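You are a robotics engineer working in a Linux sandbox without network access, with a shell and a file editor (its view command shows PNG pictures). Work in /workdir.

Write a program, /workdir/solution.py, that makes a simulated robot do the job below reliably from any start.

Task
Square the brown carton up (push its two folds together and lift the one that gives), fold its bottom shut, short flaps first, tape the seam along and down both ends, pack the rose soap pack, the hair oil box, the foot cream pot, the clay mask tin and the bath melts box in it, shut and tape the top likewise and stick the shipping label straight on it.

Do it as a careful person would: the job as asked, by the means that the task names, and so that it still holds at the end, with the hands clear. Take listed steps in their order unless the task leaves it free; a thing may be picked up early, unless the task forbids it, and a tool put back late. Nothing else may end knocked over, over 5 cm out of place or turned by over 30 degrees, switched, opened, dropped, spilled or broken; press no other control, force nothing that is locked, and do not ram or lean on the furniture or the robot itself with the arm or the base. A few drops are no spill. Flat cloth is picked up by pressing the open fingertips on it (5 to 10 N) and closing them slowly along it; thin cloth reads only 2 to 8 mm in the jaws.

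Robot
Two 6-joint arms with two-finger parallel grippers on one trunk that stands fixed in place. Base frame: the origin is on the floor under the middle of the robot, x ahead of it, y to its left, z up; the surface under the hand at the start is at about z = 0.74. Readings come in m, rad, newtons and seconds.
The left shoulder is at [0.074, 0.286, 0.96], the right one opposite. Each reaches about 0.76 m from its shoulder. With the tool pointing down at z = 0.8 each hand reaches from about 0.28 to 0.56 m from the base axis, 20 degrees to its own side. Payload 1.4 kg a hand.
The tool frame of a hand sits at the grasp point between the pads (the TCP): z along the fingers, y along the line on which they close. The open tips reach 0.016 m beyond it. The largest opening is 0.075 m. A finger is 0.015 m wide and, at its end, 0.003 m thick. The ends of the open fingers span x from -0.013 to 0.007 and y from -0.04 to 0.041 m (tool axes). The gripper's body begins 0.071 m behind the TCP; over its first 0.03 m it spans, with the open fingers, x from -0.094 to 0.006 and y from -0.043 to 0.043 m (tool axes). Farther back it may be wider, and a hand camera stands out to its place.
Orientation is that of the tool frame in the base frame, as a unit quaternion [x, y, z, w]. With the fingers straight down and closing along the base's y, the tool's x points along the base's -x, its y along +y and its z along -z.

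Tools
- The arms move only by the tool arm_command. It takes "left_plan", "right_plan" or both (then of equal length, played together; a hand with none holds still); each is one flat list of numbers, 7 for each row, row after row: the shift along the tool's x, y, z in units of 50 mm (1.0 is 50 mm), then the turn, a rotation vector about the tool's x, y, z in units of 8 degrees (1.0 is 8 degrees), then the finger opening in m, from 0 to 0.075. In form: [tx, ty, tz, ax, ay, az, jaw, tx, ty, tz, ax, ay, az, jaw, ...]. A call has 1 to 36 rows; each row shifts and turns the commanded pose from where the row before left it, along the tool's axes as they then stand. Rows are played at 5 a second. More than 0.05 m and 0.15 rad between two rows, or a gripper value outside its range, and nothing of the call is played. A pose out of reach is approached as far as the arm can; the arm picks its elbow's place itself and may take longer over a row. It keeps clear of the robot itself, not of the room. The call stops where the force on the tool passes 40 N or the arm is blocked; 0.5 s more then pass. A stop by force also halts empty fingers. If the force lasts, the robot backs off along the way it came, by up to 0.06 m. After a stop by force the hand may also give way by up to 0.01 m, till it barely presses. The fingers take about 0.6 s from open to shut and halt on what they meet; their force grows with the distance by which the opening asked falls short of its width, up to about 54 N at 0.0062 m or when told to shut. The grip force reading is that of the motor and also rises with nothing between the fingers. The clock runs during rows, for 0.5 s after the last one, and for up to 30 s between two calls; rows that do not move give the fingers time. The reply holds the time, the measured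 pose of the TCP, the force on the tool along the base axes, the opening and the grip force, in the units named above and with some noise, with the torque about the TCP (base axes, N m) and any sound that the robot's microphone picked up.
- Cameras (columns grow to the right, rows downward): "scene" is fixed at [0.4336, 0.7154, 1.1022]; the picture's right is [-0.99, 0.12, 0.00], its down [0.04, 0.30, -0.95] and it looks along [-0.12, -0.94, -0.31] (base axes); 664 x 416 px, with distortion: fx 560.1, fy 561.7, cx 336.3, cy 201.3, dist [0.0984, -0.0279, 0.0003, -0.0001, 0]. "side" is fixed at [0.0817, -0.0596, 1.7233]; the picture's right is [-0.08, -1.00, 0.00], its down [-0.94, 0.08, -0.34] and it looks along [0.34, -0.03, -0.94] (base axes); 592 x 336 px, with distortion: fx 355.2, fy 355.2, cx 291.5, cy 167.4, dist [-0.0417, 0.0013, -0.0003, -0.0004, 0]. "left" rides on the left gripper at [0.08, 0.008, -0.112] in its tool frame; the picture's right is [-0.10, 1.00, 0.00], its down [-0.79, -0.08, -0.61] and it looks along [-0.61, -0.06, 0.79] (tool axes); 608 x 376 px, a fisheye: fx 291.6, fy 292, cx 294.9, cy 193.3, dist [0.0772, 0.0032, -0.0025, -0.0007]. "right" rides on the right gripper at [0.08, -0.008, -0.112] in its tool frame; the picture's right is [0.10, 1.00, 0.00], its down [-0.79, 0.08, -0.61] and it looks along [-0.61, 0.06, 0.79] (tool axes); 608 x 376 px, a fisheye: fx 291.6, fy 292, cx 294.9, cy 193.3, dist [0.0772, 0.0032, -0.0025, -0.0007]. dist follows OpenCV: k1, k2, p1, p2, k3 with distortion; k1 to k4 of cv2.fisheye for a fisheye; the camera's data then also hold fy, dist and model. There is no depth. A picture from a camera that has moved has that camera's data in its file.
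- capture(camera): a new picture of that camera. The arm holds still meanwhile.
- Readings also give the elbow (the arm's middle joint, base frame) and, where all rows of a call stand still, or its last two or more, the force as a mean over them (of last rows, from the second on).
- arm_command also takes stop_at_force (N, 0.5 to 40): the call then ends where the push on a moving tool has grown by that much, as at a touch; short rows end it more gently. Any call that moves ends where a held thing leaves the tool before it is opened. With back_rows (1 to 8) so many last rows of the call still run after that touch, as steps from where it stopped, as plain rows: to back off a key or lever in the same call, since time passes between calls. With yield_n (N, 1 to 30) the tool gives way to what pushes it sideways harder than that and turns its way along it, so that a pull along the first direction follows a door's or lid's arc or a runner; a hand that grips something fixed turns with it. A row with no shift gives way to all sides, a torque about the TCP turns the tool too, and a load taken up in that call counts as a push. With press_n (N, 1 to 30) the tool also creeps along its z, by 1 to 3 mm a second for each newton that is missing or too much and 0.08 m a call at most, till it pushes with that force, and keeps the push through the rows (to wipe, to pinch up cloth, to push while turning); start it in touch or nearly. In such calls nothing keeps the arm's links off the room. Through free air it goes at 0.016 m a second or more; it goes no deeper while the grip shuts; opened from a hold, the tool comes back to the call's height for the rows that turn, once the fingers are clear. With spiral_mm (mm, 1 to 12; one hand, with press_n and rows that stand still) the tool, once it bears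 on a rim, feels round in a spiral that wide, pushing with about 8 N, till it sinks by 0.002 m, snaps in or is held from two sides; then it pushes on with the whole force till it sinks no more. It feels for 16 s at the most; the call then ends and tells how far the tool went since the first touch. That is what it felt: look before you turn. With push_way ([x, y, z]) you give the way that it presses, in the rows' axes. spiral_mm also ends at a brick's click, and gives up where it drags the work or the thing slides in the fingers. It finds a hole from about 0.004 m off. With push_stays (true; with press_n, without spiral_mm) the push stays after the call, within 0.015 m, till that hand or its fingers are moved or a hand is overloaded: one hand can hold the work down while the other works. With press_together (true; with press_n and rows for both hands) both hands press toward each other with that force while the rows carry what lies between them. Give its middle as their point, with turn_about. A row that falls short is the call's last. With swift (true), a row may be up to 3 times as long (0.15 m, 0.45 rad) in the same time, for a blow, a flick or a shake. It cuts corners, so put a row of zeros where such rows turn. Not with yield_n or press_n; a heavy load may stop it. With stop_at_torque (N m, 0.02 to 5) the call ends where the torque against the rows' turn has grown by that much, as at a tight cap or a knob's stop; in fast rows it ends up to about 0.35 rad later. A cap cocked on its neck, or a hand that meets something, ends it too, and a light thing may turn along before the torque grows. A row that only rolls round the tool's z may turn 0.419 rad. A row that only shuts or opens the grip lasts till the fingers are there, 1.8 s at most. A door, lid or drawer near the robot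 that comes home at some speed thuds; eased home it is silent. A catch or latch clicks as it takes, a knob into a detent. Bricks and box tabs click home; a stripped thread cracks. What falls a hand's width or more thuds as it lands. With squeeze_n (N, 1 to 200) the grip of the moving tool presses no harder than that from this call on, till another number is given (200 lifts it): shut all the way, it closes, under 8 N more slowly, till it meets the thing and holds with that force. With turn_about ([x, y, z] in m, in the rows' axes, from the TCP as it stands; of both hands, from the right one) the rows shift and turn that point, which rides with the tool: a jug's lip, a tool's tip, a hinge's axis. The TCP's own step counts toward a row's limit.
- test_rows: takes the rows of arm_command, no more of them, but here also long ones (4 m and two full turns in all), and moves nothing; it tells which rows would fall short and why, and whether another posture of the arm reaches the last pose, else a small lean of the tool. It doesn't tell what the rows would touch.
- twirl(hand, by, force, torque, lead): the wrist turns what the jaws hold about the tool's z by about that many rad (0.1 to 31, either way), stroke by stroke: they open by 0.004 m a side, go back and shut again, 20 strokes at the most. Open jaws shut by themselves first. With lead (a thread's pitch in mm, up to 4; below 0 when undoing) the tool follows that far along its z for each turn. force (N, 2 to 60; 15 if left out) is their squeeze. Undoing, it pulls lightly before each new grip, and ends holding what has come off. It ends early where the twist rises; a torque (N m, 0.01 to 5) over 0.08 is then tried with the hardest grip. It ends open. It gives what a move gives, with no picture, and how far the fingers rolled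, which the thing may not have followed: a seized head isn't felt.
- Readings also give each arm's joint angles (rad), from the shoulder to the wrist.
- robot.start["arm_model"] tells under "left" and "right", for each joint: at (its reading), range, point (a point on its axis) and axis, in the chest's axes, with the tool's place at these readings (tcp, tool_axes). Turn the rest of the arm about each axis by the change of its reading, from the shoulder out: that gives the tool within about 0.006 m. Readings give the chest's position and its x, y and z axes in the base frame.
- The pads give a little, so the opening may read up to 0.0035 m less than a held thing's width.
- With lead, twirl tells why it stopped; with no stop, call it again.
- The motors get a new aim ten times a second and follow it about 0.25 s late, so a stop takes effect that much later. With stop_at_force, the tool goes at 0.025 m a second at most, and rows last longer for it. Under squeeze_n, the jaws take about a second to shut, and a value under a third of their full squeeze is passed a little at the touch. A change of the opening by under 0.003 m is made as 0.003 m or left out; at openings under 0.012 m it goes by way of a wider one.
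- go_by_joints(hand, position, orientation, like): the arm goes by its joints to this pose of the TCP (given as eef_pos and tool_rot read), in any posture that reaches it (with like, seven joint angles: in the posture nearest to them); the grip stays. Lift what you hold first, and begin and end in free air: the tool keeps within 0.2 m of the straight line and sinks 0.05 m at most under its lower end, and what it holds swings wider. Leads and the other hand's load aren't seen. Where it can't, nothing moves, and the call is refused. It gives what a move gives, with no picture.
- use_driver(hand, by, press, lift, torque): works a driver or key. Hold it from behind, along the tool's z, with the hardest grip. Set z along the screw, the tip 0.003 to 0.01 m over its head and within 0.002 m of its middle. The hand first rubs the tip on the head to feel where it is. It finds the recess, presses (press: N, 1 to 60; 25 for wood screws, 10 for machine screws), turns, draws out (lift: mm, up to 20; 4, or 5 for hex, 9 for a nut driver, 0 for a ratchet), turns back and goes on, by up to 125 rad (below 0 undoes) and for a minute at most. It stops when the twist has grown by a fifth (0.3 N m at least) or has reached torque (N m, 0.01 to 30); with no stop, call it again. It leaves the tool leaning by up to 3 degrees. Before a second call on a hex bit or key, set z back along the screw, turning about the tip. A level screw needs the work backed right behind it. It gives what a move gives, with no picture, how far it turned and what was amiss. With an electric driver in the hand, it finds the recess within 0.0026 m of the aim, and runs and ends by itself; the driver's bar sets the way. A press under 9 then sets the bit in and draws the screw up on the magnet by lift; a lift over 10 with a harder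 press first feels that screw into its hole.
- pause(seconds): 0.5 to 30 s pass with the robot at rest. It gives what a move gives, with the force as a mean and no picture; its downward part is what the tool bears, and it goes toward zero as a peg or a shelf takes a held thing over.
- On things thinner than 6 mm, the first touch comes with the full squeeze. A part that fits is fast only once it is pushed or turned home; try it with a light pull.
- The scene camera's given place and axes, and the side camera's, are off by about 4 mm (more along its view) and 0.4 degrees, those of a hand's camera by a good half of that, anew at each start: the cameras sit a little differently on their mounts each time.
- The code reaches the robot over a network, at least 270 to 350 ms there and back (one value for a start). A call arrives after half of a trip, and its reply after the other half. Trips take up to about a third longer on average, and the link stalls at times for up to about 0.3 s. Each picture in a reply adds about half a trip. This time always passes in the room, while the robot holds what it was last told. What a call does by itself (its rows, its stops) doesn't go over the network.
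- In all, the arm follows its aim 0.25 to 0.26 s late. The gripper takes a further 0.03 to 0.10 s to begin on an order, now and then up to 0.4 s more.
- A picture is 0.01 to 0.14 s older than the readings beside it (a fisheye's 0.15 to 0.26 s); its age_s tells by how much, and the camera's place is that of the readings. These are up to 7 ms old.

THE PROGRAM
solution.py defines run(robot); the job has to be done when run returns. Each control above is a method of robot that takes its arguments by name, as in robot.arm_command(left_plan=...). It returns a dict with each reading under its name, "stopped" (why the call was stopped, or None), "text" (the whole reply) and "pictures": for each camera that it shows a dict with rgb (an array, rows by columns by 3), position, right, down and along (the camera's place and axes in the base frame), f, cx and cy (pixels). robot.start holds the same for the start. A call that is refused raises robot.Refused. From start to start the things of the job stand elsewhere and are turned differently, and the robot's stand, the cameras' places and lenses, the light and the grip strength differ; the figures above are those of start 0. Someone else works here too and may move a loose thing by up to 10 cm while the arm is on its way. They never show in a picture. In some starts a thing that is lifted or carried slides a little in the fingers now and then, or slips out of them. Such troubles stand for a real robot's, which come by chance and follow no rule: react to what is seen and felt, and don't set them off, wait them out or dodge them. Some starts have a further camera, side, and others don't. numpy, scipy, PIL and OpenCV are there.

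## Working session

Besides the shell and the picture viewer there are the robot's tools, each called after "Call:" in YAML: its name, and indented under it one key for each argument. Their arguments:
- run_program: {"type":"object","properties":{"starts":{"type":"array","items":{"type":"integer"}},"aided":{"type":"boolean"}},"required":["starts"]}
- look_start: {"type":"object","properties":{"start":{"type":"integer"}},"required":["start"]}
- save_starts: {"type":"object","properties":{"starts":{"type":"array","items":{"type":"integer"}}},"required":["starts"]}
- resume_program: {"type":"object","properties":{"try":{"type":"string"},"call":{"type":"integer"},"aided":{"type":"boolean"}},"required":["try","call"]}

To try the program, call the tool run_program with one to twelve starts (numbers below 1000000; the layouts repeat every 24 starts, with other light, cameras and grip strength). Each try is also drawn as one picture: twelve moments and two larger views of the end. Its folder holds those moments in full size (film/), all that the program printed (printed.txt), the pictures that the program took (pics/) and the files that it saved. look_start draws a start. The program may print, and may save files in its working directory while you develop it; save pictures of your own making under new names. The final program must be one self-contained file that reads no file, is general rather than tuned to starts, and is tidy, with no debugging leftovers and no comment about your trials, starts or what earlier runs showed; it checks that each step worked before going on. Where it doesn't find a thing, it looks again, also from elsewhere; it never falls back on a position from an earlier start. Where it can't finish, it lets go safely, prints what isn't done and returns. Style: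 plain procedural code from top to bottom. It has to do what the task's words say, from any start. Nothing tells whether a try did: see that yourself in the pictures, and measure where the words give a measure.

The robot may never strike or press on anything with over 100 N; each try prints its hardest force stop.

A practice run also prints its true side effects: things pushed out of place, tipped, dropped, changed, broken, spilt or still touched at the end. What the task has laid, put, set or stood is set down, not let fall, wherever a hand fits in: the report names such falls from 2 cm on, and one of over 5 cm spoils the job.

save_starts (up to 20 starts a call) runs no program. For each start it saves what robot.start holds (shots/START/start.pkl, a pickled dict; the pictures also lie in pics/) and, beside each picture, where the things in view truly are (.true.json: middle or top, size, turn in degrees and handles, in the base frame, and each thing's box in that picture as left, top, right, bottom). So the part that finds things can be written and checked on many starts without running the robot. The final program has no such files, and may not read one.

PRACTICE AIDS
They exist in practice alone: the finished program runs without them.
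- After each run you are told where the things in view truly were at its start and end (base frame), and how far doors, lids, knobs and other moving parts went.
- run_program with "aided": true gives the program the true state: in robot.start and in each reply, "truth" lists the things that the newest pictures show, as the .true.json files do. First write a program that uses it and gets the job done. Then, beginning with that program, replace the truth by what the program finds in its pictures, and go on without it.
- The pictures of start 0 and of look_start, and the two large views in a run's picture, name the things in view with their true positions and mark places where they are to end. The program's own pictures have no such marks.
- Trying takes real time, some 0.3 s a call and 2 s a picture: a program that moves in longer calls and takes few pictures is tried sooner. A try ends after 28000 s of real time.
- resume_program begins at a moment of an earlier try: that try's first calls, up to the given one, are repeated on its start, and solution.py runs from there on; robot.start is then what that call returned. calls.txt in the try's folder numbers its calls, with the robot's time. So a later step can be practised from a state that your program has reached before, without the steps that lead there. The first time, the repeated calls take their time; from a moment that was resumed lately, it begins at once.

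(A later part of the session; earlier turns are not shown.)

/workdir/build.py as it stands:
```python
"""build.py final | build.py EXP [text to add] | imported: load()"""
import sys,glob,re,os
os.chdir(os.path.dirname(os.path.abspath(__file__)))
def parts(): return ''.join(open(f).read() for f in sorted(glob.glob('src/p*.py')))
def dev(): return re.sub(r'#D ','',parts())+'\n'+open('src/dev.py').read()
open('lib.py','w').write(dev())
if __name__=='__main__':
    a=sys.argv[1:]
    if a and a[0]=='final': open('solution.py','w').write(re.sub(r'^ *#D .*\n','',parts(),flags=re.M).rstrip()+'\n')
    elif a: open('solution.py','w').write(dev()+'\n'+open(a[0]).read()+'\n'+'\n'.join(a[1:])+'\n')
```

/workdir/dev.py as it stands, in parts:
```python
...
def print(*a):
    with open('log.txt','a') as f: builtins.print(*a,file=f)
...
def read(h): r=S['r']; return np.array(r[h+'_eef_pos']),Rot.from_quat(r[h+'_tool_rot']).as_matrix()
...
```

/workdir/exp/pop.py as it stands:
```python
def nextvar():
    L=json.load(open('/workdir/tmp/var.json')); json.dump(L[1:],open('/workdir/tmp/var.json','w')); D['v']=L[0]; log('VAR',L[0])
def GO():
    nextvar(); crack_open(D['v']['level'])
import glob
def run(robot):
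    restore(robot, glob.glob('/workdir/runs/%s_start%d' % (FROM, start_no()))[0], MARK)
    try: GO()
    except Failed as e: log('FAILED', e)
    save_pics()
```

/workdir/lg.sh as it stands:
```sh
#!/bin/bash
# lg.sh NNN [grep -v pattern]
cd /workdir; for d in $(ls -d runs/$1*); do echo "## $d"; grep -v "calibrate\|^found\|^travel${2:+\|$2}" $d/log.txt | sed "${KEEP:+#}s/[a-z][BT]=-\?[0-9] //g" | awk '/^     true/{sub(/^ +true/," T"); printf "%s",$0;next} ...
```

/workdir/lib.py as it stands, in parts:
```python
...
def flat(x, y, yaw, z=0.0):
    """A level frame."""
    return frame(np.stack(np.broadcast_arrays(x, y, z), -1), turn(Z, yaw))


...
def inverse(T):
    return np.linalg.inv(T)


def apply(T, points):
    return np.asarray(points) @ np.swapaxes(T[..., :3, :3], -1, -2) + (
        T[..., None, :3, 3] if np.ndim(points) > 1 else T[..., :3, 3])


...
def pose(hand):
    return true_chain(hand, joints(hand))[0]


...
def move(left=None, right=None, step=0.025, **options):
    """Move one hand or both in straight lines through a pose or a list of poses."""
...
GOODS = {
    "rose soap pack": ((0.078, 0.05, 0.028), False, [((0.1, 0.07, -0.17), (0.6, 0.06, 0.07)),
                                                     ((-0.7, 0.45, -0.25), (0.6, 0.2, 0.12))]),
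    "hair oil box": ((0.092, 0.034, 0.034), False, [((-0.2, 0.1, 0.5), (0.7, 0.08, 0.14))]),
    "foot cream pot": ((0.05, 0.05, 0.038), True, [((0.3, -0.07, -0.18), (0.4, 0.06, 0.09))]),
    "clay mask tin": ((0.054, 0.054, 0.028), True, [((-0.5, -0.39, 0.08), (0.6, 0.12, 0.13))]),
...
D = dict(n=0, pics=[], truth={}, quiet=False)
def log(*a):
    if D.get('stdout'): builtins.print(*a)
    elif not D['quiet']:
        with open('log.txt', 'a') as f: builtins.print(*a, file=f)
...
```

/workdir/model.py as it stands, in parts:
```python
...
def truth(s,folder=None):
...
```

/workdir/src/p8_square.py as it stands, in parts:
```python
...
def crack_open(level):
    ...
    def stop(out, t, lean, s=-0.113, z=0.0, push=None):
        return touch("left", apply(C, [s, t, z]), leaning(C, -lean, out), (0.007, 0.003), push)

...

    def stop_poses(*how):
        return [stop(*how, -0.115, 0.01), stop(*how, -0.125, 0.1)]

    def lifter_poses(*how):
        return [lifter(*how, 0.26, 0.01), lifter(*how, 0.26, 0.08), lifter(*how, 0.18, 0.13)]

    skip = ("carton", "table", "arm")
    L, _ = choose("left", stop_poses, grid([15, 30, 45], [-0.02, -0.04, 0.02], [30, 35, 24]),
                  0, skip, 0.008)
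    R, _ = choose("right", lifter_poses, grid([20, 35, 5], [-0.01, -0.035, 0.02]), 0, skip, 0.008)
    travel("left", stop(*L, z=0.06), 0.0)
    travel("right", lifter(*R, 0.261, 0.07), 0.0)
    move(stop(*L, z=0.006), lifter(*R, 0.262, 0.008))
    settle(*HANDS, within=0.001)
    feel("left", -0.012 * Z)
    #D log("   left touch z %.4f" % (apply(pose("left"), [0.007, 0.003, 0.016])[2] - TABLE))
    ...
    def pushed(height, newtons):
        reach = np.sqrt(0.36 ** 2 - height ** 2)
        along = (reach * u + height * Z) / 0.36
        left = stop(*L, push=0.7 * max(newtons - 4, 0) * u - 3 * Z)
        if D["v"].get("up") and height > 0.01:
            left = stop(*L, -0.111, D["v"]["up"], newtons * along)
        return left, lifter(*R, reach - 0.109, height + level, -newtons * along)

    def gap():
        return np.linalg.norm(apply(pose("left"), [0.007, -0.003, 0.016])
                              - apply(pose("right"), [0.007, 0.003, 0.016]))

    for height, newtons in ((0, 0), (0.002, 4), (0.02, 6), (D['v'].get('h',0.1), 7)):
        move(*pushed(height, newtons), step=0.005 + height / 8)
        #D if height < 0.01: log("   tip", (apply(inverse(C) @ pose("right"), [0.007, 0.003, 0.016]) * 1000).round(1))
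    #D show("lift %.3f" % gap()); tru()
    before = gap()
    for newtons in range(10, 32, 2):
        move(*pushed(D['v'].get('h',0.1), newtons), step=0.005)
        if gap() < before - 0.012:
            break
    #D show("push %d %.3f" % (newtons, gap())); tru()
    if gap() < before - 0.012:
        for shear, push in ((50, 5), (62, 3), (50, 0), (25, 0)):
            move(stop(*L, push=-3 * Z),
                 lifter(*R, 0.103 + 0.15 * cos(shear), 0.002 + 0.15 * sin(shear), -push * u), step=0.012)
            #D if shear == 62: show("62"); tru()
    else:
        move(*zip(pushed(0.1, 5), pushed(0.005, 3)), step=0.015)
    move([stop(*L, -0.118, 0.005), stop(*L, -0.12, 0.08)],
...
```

Call:
resume_program:
  try: "046_start6"
  call: 48
  aided: true

```text
start 6: the program ran to its end; ended at 195 s after 40 calls; force stops 0; side effects: none; picture: runs/054_start6/film.png
truly, at the start (base frame, m): brown carton middle [0.525, -0.155, 0.742], turned -90.0 degrees; rose soap pack middle [0.443, 0.167, 0.754], turned 77.0 degrees; brown carton inside top [0.483, -0.155, 0.818], turned -90.0 degrees; hair oil box middle [0.535, 0.183, 0.757], turned 78.0 degrees; foot cream pot middle [0.4, -0.02, 0.759], turned -7.0 degrees; clay mask tin middle [0.543, 0.063, 0.754], turned 20.0 degrees; bath melts box middle [0.421, 0.079, 0.758], turned 4.0 degrees; shipping label middle [0.64, 0.115, 0.815], turned -90.0 degrees; purple face cloth middle [0.452, 0.385, 0.768], its own corners [[0.475, 0.497, 0.743], [0.511, 0.38, 0.745], [0.418, 0.271, 0.743], [0.516, 0.402, 0.786]], 21% lying open; brown carton left bottom flap middle [0.443, -0.125, 0.748], turned to 0.0 degrees (shut 90.0, open 0.0); brown carton front bottom flap middle [0.439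, -0.155, 0.742], turned to 0.0 degrees (shut 90.0, open 0.0); brown carton back bottom flap middle [0.439, -0.305, 0.751], turned to 0.0 degrees (shut 90.0, open 0.0); brown carton left wall middle [0.525, -0.125, 0.748], turned to 2.0 degrees (shut 90.0, open 0.0); brown carton right bottom flap middle [0.443, -0.335, 0.744], turned to -0.0 degrees (shut 90.0, open 0.0); brown carton back wall middle [0.525, -0.305, 0.751], turned to 178.0 degrees (shut 90.0, open 0.0); brown carton left top flap middle [0.607, -0.125, 0.748], turned to 0.0 degrees (shut 90.0, open 0.0)
truly, at the end (base frame, m): brown carton middle [0.525, -0.146, 0.742], turned -90.0 degrees; rose soap pack middle [0.443, 0.167, 0.754], turned 77.0 degrees; brown carton inside top [0.483, -0.146, 0.818], turned -90.0 degrees; hair oil box middle [0.535, 0.183, 0.757], turned 78.0 degrees; foot cream pot middle [0.399, -0.016, 0.759], turned -7.0 degrees; clay mask tin middle [0.543, 0.063, 0.754], turned 20.0 degrees; bath melts box middle [0.421, 0.079, 0.758], turned 4.0 degrees; shipping label middle [0.64, 0.115, 0.815], turned -90.0 degrees; brown carton left wall middle [0.525, -0.116, 0.748], turned to 2.0 degrees (shut 90.0, open 0.0); teal tape gun middle [0.559, -0.526, 0.769], turned 10.0 degrees; brown carton left bottom flap middle [0.443, -0.116, 0.748], turned to 0.1 degrees (shut 90.0, open 0.0); brown carton right wall middle [0.526, -0.326, 0.744], turned to 2.0 degrees (shut 90.0, open 0.0); brown carton left top flap middle [0.608, -0.115, 0.748], turned to 0.1 degrees (shut 90.0, open 0.0); brown carton right bottom flap middle [0.444, -0.326, 0.744], turned to 0.0 degrees (shut 90.0, open 0.0); brown carton front bottom flap middle [0.439, -0.146, 0.742], turned to 0.2 degrees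 (shut 90.0, open 0.0); brown carton back wall middle [0.526, -0.296, 0.751], turned to 178.0 degrees (shut 90.0, open 0.0)
truly, parts that move: brown carton left bottom flap turns from 90 (shut) to 0 (open) degrees: 0 at the start, 0 to 0.1 on the way, 0.1 at the end; brown carton front bottom flap turns from 90 (shut) to 0 (open) degrees: 0 at the start, 0 to 0.2 on the way, 0.2 at the end; brown carton back bottom flap turns from 90 (shut) to 0 (open) degrees: 0 at the start, 0 to 0 on the way, 0 at the end; brown carton left wall turns from 90 (shut) to 0 (open) degrees: 2 at the start, 2 to 2.1 on the way, 2 at the end; brown carton right bottom flap turns from 90 (shut) to 0 (open) degrees: -0 at the start, -0 to -0 on the way, 0 at the end; brown carton back wall turns from 90 (shut) to 0 (open) degrees: 178 at the start, 177.9 to 178 on the way, 178 at the end; brown carton left top flap turns from 90 (shut) to 0 (open) degrees: 0 at the start, 0 to 0.1 on the way, 0.1 at the end; brown carton right wall turns from 90 (shut) to 0 (open) degrees: 2 at the start, 2 to 2.1 on the way, 2 at the end
```

```bash
cd /workdir; for r in 052 053 054; do ./lg.sh $r "STOPPED\|choose"; done
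```

```text
## runs/052_start3

VAR {'level': 0.01}
   left touch z -0.0013
   right touch z 0.0001
   tip [259.4 -34.6  10.6]
   tip [254.2 -35.2  10.1]
   tip [252.  -34.9  10.4]
   tip [249.6 -35.9  11.9]
[69] lift 0.357 t=172 | l 356 14 755 F 2 0 3 w0.0 | r 343 -347 865 F 0 -5 0 w0.0 T [0.377, -0.097, 0.771] -90.0 tilt 16 bW=178 lW=2
[75] push 18 0.338 t=179 | l 356 12 756 F 2 6 -2 w0.0 | r 331 -327 869 F 0 -5 1 w0.0 T [0.372, -0.105, 0.744] -93.0 tilt 1 bW=134 lW=45 rW=45
[78] 62 t=182 | l 357 16 754 F 0 2 2 w0.0 | r 343 -286 891 F -1 -6 3 w0.0 T [0.378, -0.1, 0.742] -91.0 tilt 0 bW=119 lW=60 rW=60 T [0.377, -0.1, 0.742] -91.0 tilt 0 

## runs/053_start3

VAR {'level': 0.0085, 'h': 0.06}
   left touch z -0.0018
   right touch z 0.0000
   tip [260.6 -34.5   9.4]
   tip [254.8 -34.5   8.6]
   tip [252.8 -32.9  10.1]
   tip [249.3 -34.3  11.3]
[69] lift 0.356 t=172 | l 356 14 755 F 3 2 2 w0.0 | r 343 -355 823 F 0 -6 -1 w0.0 T [0.377, -0.099, 0.759] -91.0 tilt 9 bW=178 lW=2
[75] push 18 0.344 t=178 | l 357 13 756 F -1 8 0 w0.0 | r 333 -344 826 F -1 -9 3 w0.0 T [0.374, -0.1, 0.742] -92.0 tilt 0 bW=153 lW=26
[78] 62 t=182 | l 357 17 754 F -1 1 4 w0.0 | r 344 -285 892 F 2 -4 0 w0.0 T [0.377, -0.099, 0.742] -90.0 tilt 0 bW=118 lW=61 rW=61 T [0.376, -0.099, 0.742] -91.0 til

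## runs/054_start6

VAR {'level': 0.0085}
   left touch z -0.0020
   right touch z 0.0007
   tip [259.5 -10.4   8.3]
   tip [254.4 -10.1   8.5]
   tip [251.6  -9.9   8.4]
   tip [248.6  -9.3   9.2]
[69] lift 0.355 t=172 | l 505 -35 756 F -4 4 0 w0.0 | r 519 -395 863 F 0 -3 -2 w0.0 T [0.526, -0.145, 0.771] -90.0 tilt 16 bW=178 lW=2 rW=2
[80] push 28 0.342 t=185 | l 503 -38 758 F -1 17 0 w0.0 | r 523 -384 864 F 4 -20 6 w0.0 T [0.528, -0.141, 0.771] -89.0 tilt 16 bW=178 lW=2 rW=2
[83] 62 t=189 | l 504 -30 755 F -3 6 4 w0.0 | r 536 -370 892 F 5 -15 5 w0.0 T [0.532, -0.135, 0.779] -86.0 tilt 21 bW=178 lW=2 rW=2 T [0.525, -0.146, 0.742] -90.0 ti
```

```bash
cd /workdir; grep choose runs/054_start6/log.txt; python3 - <<'E'
s=open('src/p8_square.py').read()
s=s.replace('''        left = stop(*L, push=0.7 * max(newtons - 4, 0) * u - 3 * Z)
''','''        left = stop(*L, push=0.7 * max(newtons - 4, 0) * u - (3 + D["v"].get("dn", 0) * newtons) * Z)
''')
s=s.replace('''    before = gap()
''','')
s=s.replace('''        move(*pushed(D['v'].get('h',0.1), newtons), step=0.005)
        if gap() < before - 0.012:
            break
''','''        before = gap()
        move(*pushed(D['v'].get('h',0.1), newtons), step=0.005)
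        #D log("   %d N gap %.1f left" % (newtons, 1000 * gap()), (apply(inverse(C) @ pose("left"), [0.007, 0.003, 0.016]) * 1000).round(1))
        if gap() < before - 0.007:
            break
''').replace("if gap() < before - 0.012:","if gap() < before - 0.007:").replace("range(10, 32, 2)","range(10, 32, 3)")
s=s.replace("[30, 35, 24]","D['v'].get('lean', [30, 35, 24])")
open('src/p8_square.py','w').write(s)
E
echo '[{"level":0.009,"h":0.07},{"level":0.009,"dn":0.25,"lean":[38]}]' > tmp/var.json;python3 build.py exp/pop.py "FROM='046';MARK='survey'"
```

```text
choose left stop_poses [15.   -0.02 30.  ] ease 0.031
choose right lifter_poses [20.   -0.01] ease 0.017
```

Call:
resume_program:
  try: "046_start6"
  call: 48
  aided: true

```text
start 6: the program ran to its end; ended at 188 s after 34 calls; force stops 0; side effects: none; picture: runs/055_start6/film.png
truly, at the start (base frame, m): brown carton middle [0.525, -0.155, 0.742], turned -90.0 degrees; rose soap pack middle [0.443, 0.167, 0.754], turned 77.0 degrees; brown carton inside top [0.483, -0.155, 0.818], turned -90.0 degrees; hair oil box middle [0.535, 0.183, 0.757], turned 78.0 degrees; foot cream pot middle [0.4, -0.02, 0.759], turned -7.0 degrees; clay mask tin middle [0.543, 0.063, 0.754], turned 20.0 degrees; bath melts box middle [0.421, 0.079, 0.758], turned 4.0 degrees; shipping label middle [0.64, 0.115, 0.815], turned -90.0 degrees; purple face cloth middle [0.452, 0.385, 0.768], its own corners [[0.475, 0.497, 0.743], [0.511, 0.38, 0.745], [0.418, 0.271, 0.743], [0.516, 0.402, 0.786]], 21% lying open; brown carton left bottom flap middle [0.443, -0.125, 0.748], turned to 0.0 degrees (shut 90.0, open 0.0); brown carton front bottom flap middle [0.439, -0.155, 0.742], turned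 to 0.0 degrees (shut 90.0, open 0.0); brown carton back bottom flap middle [0.439, -0.305, 0.751], turned to 0.0 degrees (shut 90.0, open 0.0); brown carton left wall middle [0.525, -0.125, 0.748], turned to 2.0 degrees (shut 90.0, open 0.0); brown carton right bottom flap middle [0.443, -0.335, 0.744], turned to -0.0 degrees (shut 90.0, open 0.0); brown carton back wall middle [0.525, -0.305, 0.751], turned to 178.0 degrees (shut 90.0, open 0.0); brown carton left top flap middle [0.607, -0.125, 0.748], turned to 0.0 degrees (shut 90.0, open 0.0)
truly, at the end (base frame, m): brown carton middle [0.525, -0.149, 0.742], turned -90.0 degrees; rose soap pack middle [0.443, 0.167, 0.754], turned 77.0 degrees; brown carton inside top [0.483, -0.148, 0.818], turned -90.0 degrees; hair oil box middle [0.535, 0.183, 0.757], turned 78.0 degrees; foot cream pot middle [0.4, -0.019, 0.759], turned -7.0 degrees; clay mask tin middle [0.543, 0.063, 0.754], turned 20.0 degrees; bath melts box middle [0.421, 0.079, 0.758], turned 4.0 degrees; shipping label middle [0.64, 0.115, 0.815], turned -90.0 degrees; brown carton left wall middle [0.526, -0.114, 0.769], turned to 18.5 degrees (shut 90.0, open 0.0); brown carton left bottom flap middle [0.443, -0.114, 0.769], turned to 0.0 degrees (shut 90.0, open 0.0); brown carton right wall middle [0.524, -0.326, 0.766], turned to 18.5 degrees (shut 90.0, open 0.0); teal tape gun middle [0.559, -0.526, 0.769], turned 10.0 degrees; brown carton left top flap middle [0.608, -0.115, 0.769], turned to 0.0 degrees (shut 90.0, open 0.0); brown carton back wall middle [0.524, -0.291, 0.793], turned to 161.5 degrees (shut 90.0, open 0.0); brown carton right bottom flap middle [0.441, -0.325, 0.766], turned to -0.0 degrees (shut 90.0, open 0.0);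 brown carton right top flap middle [0.606, -0.326, 0.766], turned to -0.0 degrees (shut 90.0, open 0.0)
truly, parts that move: brown carton left bottom flap turns from 90 (shut) to 0 (open) degrees: 0 at the start, 0 to 0 on the way, 0 at the end; brown carton front bottom flap turns from 90 (shut) to 0 (open) degrees: 0 at the start, 0 to 0 on the way, 0 at the end; brown carton back bottom flap turns from 90 (shut) to 0 (open) degrees: 0 at the start, 0 to 0 on the way, 0 at the end; brown carton left wall turns from 90 (shut) to 0 (open) degrees: 2 at the start, 2 to 59.1 on the way, 18.5 at the end; brown carton right bottom flap turns from 90 (shut) to 0 (open) degrees: -0 at the start, -0 to -0 on the way, -0 at the end; brown carton back wall turns from 90 (shut) to 0 (open) degrees: 178 at the start, 120.9 to 178 on the way, 161.5 at the end; brown carton left top flap turns from 90 (shut) to 0 (open) degrees: 0 at the start, 0 to 0 on the way, 0 at the end; brown carton right wall turns from 90 (shut) to 0 (open) degrees: 2 at the start, 2 to 59.1 on the way, 18.5 at the end
```

Call:
resume_program:
  try: "046_start6"
  call: 48
  aided: true

```text
start 6: the program ran to its end; ended at 186 s after 33 calls; force stops 0; side effects: none; picture: runs/056_start6/film.png
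truly, at the start (base frame, m): brown carton middle [0.525, -0.155, 0.742], turned -90.0 degrees; rose soap pack middle [0.443, 0.167, 0.754], turned 77.0 degrees; brown carton inside top [0.483, -0.155, 0.818], turned -90.0 degrees; hair oil box middle [0.535, 0.183, 0.757], turned 78.0 degrees; foot cream pot middle [0.4, -0.02, 0.759], turned -7.0 degrees; clay mask tin middle [0.543, 0.063, 0.754], turned 20.0 degrees; bath melts box middle [0.421, 0.079, 0.758], turned 4.0 degrees; shipping label middle [0.64, 0.115, 0.815], turned -90.0 degrees; purple face cloth middle [0.452, 0.385, 0.768], its own corners [[0.475, 0.497, 0.743], [0.511, 0.38, 0.745], [0.418, 0.271, 0.743], [0.516, 0.402, 0.786]], 21% lying open; brown carton left bottom flap middle [0.443, -0.125, 0.748], turned to 0.0 degrees (shut 90.0, open 0.0); brown carton front bottom flap middle [0.439, -0.155, 0.742], turned to 0.0 degrees (shut 90.0, open 0.0); brown carton back bottom flap middle [0.439, -0.305, 0.751], turned to 0.0 degrees (shut 90.0, open 0.0); brown carton left wall middle [0.525, -0.125, 0.748], turned to 2.0 degrees (shut 90.0, open 0.0); brown carton right bottom flap middle [0.443, -0.335, 0.744], turned to -0.0 degrees (shut 90.0, open 0.0); brown carton back wall middle [0.525, -0.305, 0.751], turned to 178.0 degrees (shut 90.0, open 0.0); brown carton left top flap middle [0.607, -0.125, 0.748], turned to 0.0 degrees (shut 90.0, open 0.0)
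truly, at the end (base frame, m): brown carton middle [0.524, -0.15, 0.742], turned -89.0 degrees; rose soap pack middle [0.443, 0.167, 0.754], turned 77.0 degrees; brown carton inside top [0.482, -0.15, 0.818], turned -89.0 degrees; hair oil box middle [0.535, 0.183, 0.757], turned 78.0 degrees; foot cream pot middle [0.4, -0.019, 0.759], turned -7.0 degrees; clay mask tin middle [0.543, 0.063, 0.754], turned 20.0 degrees; bath melts box middle [0.421, 0.079, 0.758], turned 4.0 degrees; shipping label middle [0.64, 0.115, 0.815], turned -90.0 degrees; brown carton left wall middle [0.524, -0.115, 0.771], turned to 19.9 degrees (shut 90.0, open 0.0); brown carton left bottom flap middle [0.442, -0.116, 0.771], turned to 0.0 degrees (shut 90.0, open 0.0); brown carton right wall middle [0.526, -0.326, 0.767], turned to 19.9 degrees (shut 90.0, open 0.0); teal tape gun middle [0.559, -0.526, 0.769], turned 10.0 degrees; brown carton left top flap middle [0.606, -0.114, 0.771], turned to 0.0 degrees (shut 90.0, open 0.0); brown carton back wall middle [0.526, -0.291, 0.797], turned to 160.1 degrees (shut 90.0, open 0.0); brown carton right bottom flap middle [0.443, -0.327, 0.767], turned to -0.0 degrees (shut 90.0, open 0.0); brown carton right top flap middle [0.608, -0.325, 0.767], turned to -0.0 degrees (shut 90.0, open 0.0)
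truly, parts that move: brown carton left bottom flap turns from 90 (shut) to 0 (open) degrees: 0 at the start, 0 to 0 on the way, 0 at the end; brown carton front bottom flap turns from 90 (shut) to 0 (open) degrees: 0 at the start, 0 to 0 on the way, 0 at the end; brown carton back bottom flap turns from 90 (shut) to 0 (open) degrees: 0 at the start, 0 to 0 on the way, 0 at the end; brown carton left wall turns from 90 (shut) to 0 (open) degrees: 2 at the start, 2 to 59.1 on the way, 19.9 at the end; brown carton right bottom flap turns from 90 (shut) to 0 (open) degrees: -0 at the start, -0 to -0 on the way, -0 at the end; brown carton back wall turns from 90 (shut) to 0 (open) degrees: 178 at the start, 120.9 to 178 on the way, 160.1 at the end; brown carton left top flap turns from 90 (shut) to 0 (open) degrees: 0 at the start, 0 to 0 on the way, 0 at the end; brown carton right wall turns from 90 (shut) to 0 (open) degrees: 2 at the start, 2 to 59.1 on the way, 19.9 at the end
```

```bash
cd /workdir; for r in 055 056; do ./lg.sh $r "STOPPED\|touch"; done
```

```text
## runs/055_start6

VAR {'level': 0.009, 'h': 0.07}
choose left stop_poses [15.   -0.02 30.  ] ease 0.031
choose right lifter_poses [20.   -0.01] ease 0.017
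   tip [259.8 -10.    9.3]
   tip [255.4  -9.9   9.2]
   tip [252.7 -10.3   8.4]
   tip [248.8  -8.2  11.1]
[69] lift 0.355 t=172 | l 505 -36 756 F -1 3 0 w0.0 | r 519 -403 833 F 2 -4 0 w0.0 T [0.525, -0.148, 0.762] -90.0 tilt 11 bW=178 lW=2 rW=2
   10 N gap 352.4 left [-113.7  -23.    -0. ]
   13 N gap 350.1 left [-113.2  -23.2    0.4]
   16 N gap 347.4 left [-112.9  -23.1    0.9]
   19 N gap 336.7 left [-112.5  -24.7    0.7]
[74] push 19 0.337 t=177 | l 503 -37 757 F 3 8 1 w0.0 | r 517 -386 836 F 2 -11 2 w0.0 T [0.524, -0.148, 0.742] -89.0 tilt 0 bW=149 lW=30 rW=30
[77] 62 t=181 | l 504 -33 755 F -4 2 2 w0.0 | r 522 -336 890 F 2 -3 -1 w0.0 T [0.525, -0.148, 0.742] -89.0 tilt 0 bW=120 lW=59 rW=59 T [0.525, -0.149, 0.742] -90.0 t

## runs/056_start6

VAR {'level': 0.009, 'dn': 0.25, 'lean': [38]}
choose left stop_poses [15.   -0.02 38.  ] ease 0.018
choose right lifter_poses [20.   -0.01] ease 0.017
   tip [260.1  -9.5   9.8]
   tip [253.3 -10.   10.1]
   tip [252.1  -9.7   9. ]
   tip [248.6  -9.4  10.6]
[68] lift 0.355 t=170 | l 505 -35 754 F 0 3 2 w0.0 | r 523 -396 862 F 0 -6 -1 w0.0 T [0.527, -0.147, 0.77] -89.0 tilt 15 bW=178 lW=2 rW=2
   10 N gap 353.6 left [-112.3  -22.5   -0.9]
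   13 N gap 351.3 left [-111.5  -23.1   -0.9]
   16 N gap 347.2 left [-110.9  -23.4   -0.8]
   19 N gap 323.5 left [-110.3  -23.6   -0.8]
[73] push 19 0.323 t=176 | l 504 -37 755 F 1 9 4 w0.0 | r 511 -364 870 F 4 -7 5 w0.0 T [0.522, -0.151, 0.742] -91.0 tilt 0 bW=132 lW=47 rW=47
[76] 62 t=179 | l 505 -34 754 F 1 1 2 w0.0 | r 521 -338 890 F 0 -4 1 w0.0 T [0.526, -0.15, 0.742] -89.0 tilt 0 bW=120 lW=59 rW=59 T [0.524, -0.15, 0.742] -89.0 tilt 
```

```bash
cd /workdir; cat model.py | head -40; python3 - <<'E'
import model, numpy as np
from lib import *
for s in range(24):
    T=model.truth(s); c=T['brown carton']; C=flat(*c['centre'][:2],c['yaw']); 
    out=[]
    for n in ['shipping label',*GOODS]:
        if n in T: p=apply(inverse(C),T[n]['centre']); out.append('%s %4d %4d'%(n.split()[1][:3],p[0]*1000,p[1]*1000))
    print(s,np.round(c['centre'][:2],2),c['yaw'],' | '.join(out))
E
```

```text
import numpy as np, cv2, json
from geo import *
def truth(s,folder=None):
    T={}
    for c in ['scene','side','left','right']:
        try: d=json.load(open('shots/%d/pics/000_%s.true.json'%(s,c)))
        except: continue
        for t in d['things']: T[t['name']]=t
    if 'brown carton' not in T:
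        t=T['brown carton inside']; a=np.radians(t['yaw']); T['brown carton']=dict(centre=[t['top'][0]-0.042*np.sin(a),t['top'][1]+0.042*np.cos(a),0.742],yaw=t['yaw'])
    return T
def flat_edges(c,yaw):
    a=np.radians(yaw); u=np.array([np.cos(a),np.sin(a),0]); v=np.array([-u[1],u[0],0]); c=np.array([c[0],c[1],0])
    P=lambda s,t,z:c+s*u+t*v+[0,0,z]
    zl=lambda s:0.7475+(s+0.105)/0.15*0.005 if s<0.045 else 0.7525
    poly=[(-0.105,-0.119),(0.042,-0.119),(0.045,-0.046),(0.048,-0.123),(0.255,-0.123),(0.255,0.123),(0.048,0.123),(0.045,0.046),(0.042,0.119),(-0.105,0.119)]
    pts=[P(s,t,zl(s)) for s,t in poly]
    return [(pts[i],pts[(i+1)%len(pts)]) for i in range(len(pts))]
def box_edges(c,size,yaw,round_=False):
    a=np.radians(yaw); u=np.array([np.cos(a),np.sin(a),0]); v=np.array([-u[1],u[0],0]); c=np.array(c)
    if round_: pts=[c+size[0]/2*(np.cos(t)*u+np.sin(t)*v)+[0,0,size[2]/2] for t in np.linspace(0,2*np.pi,13)[:-1]]
    else: pts=[c+i*size[0]/2*u+j*size[1]/2*v+[0,0,size[2]/2] for i,j in((1,1),(1,-1),(-1,-1),(-1,1))]
    return [(pts[i],pts[(i+1)%len(pts)]) for i in range(len(pts))]
def all_edges(T):
    E=flat_edges(T['brown carton']['centre'],T['brown carton']['yaw'])
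    for n in ['rose soap pack','hair oil box','foot cream pot','clay mask tin','bath melts box','shipping label']:
        if n in T: E+=box_edges(T[n]['centre'],T[n]['size'],T[n]['yaw'],n[:4] in('foot','clay'))
    return E
def draw(c,E,im=None,col=(0,0,255),s=1):
    if im is None: im=cv2.resize(c['rgb'][:,:,::-1],None,fx=s,fy=s,interpolation=cv2.INTER_CUBIC)
    for a,b in E:
        P=np.linspace(a,b,8)
        if ((P-c['position'])@c['along']).min()<0.01: continue
        uv=(project(c,P)+0.5)*s-0.5
        cv2.polylines(im,[np.round(uv*8).astype(np.int32)],False,col,1,cv2.LINE_AA,3)
    return im
0 [ 0.36 -0.18] -65.0 lab -284  247 | soa -350   77 | oil -284  129 | cre -194   -6 | mas -114  169 | mel   85  196
1 [ 0.48 -0.18] -90.0 lab -276  187 | soa -305  -61 | oil -365   88 | cre -196  -81 | mas -212   74 | mel  -48  251
2 [ 0.42 -0.21] -89.0 lab -316   74 | soa -300  -36 | oil -182  -28 | cre -166   43 | mas -162  159 | mel  -38  240
3 [ 0.38 -0.1 ] -90.0 lab -286  147 | soa -309 -117 | oil -345   19 | cre -245  -27 | mas -162   76 | mel -146  169
4 [ 0.42 -0.26] -90.0 lab -270  115 | soa -326 -102 | oil -315   25 | cre -220 -117 | mas -156   14 | mel -205  250
5 [ 0.48 -0.2 ] -90.0 lab -270  115 | soa -332 -119 | oil -280   16 | cre -238 -131 | mas -181  -45 | mel -146   60
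6 [ 0.52 -0.16] -90.0 lab -270  115 | soa -322  -81 | oil -338   10 | cre -135 -124 | mas -218   18 | mel -234 -103
7 [ 0.43 -0.19] -77.0 lab -364   85 | soa -367  -11 | oil -183   98 | cre -176  -19 | mas -174  -99 | mel -193  244
8 [ 0.46 -0.11] -82.0 lab -333   96 | soa -311 -104 | oil -324    2 | cre -203 -111 | mas -188   24 | mel -220  280
9 [ 0.48 -0.16] -90.0 lab -270  115 | soa -353  -91 | oil -160  159 | cre -206 -117 | mas -190   -9 | mel -159   64
10 [ 0.42 -0.16] -90.0 lab -270  115 | soa -338  -78 | oil -300   -9 | cre -202 -136 | mas -171   12 | mel  -33  169
11 [ 0.44 -0.17] -72.0 lab -248  225 | soa -378  -29 | oil -281  -30 | cre -197  -33 | mas -270   82 | mel  -79  169
12 [ 0.42 -0.18] -81.0 lab -281  203 | soa -322  -37 | oil -261   87 | cre -201  -72 | mas -173   93 | mel  -85  221
13 [ 0.32 -0.26] -90.0 lab -270  115 | soa -348  -86 | oil -356   38 | cre -146   79 | mas -251  -83 | mel -192  257
14 [ 0.38 -0.18] -89.0 lab -319  134 | soa -293  -79 | oil -373   23 | cre -149   95 | mas -195  -60 | mel -123  190
15 [ 0.32 -0.16] -90.0 lab -270  115 | soa -310  -99 | oil -352   11 | cre -181 -129 | mas -202  -48 | mel  -19  175
16 [ 0.45 -0.11] -93.0 lab -284   79 | soa -346 -137 | oil -364  -26 | cre -161 -100 | mas -161   29 | mel  -97  209
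17 [ 0.31 -0.26] -98.0 lab -232  116 | soa -230  -39 | oil -356    7 | cre -273 -129 | mas -152   34 | mel -102  173
18 [ 0.42 -0.26] -90.0 lab -270  115 | soa -329 -128 | oil -314  -10 | cre -178 -129 | mas -231   -4 | mel  -90  189
19 [ 0.46 -0.26] -90.0 lab -246  206 | soa -270 -100 | oil -299  107 | cre -167  -99 | mas -165   93 | mel  -21  202
20 [ 0.46 -0.14] -70.0 lab -294  220 | soa -206   62 | oil -306   84 | cre -320  -20 | mas -391   88 | mel -136  195
21 [ 0.42 -0.06] -90.0 lab -270  115 | soa -299 -142 | oil -378  -53 | cre -279  -45 | mas -178  -49 | mel  -94  186
22 [ 0.43 -0.28] -79.0 lab -275  169 | soa -293   14 | oil -324  111 | cre -221  -52 | mas -178  117 | mel -125  194
23 [ 0.52 -0.24] -106.0 lab -292   20 | soa -212 -195 | oil -304  -92 | cre  -88 -183 | mas -185  -61 | mel -162   87
```

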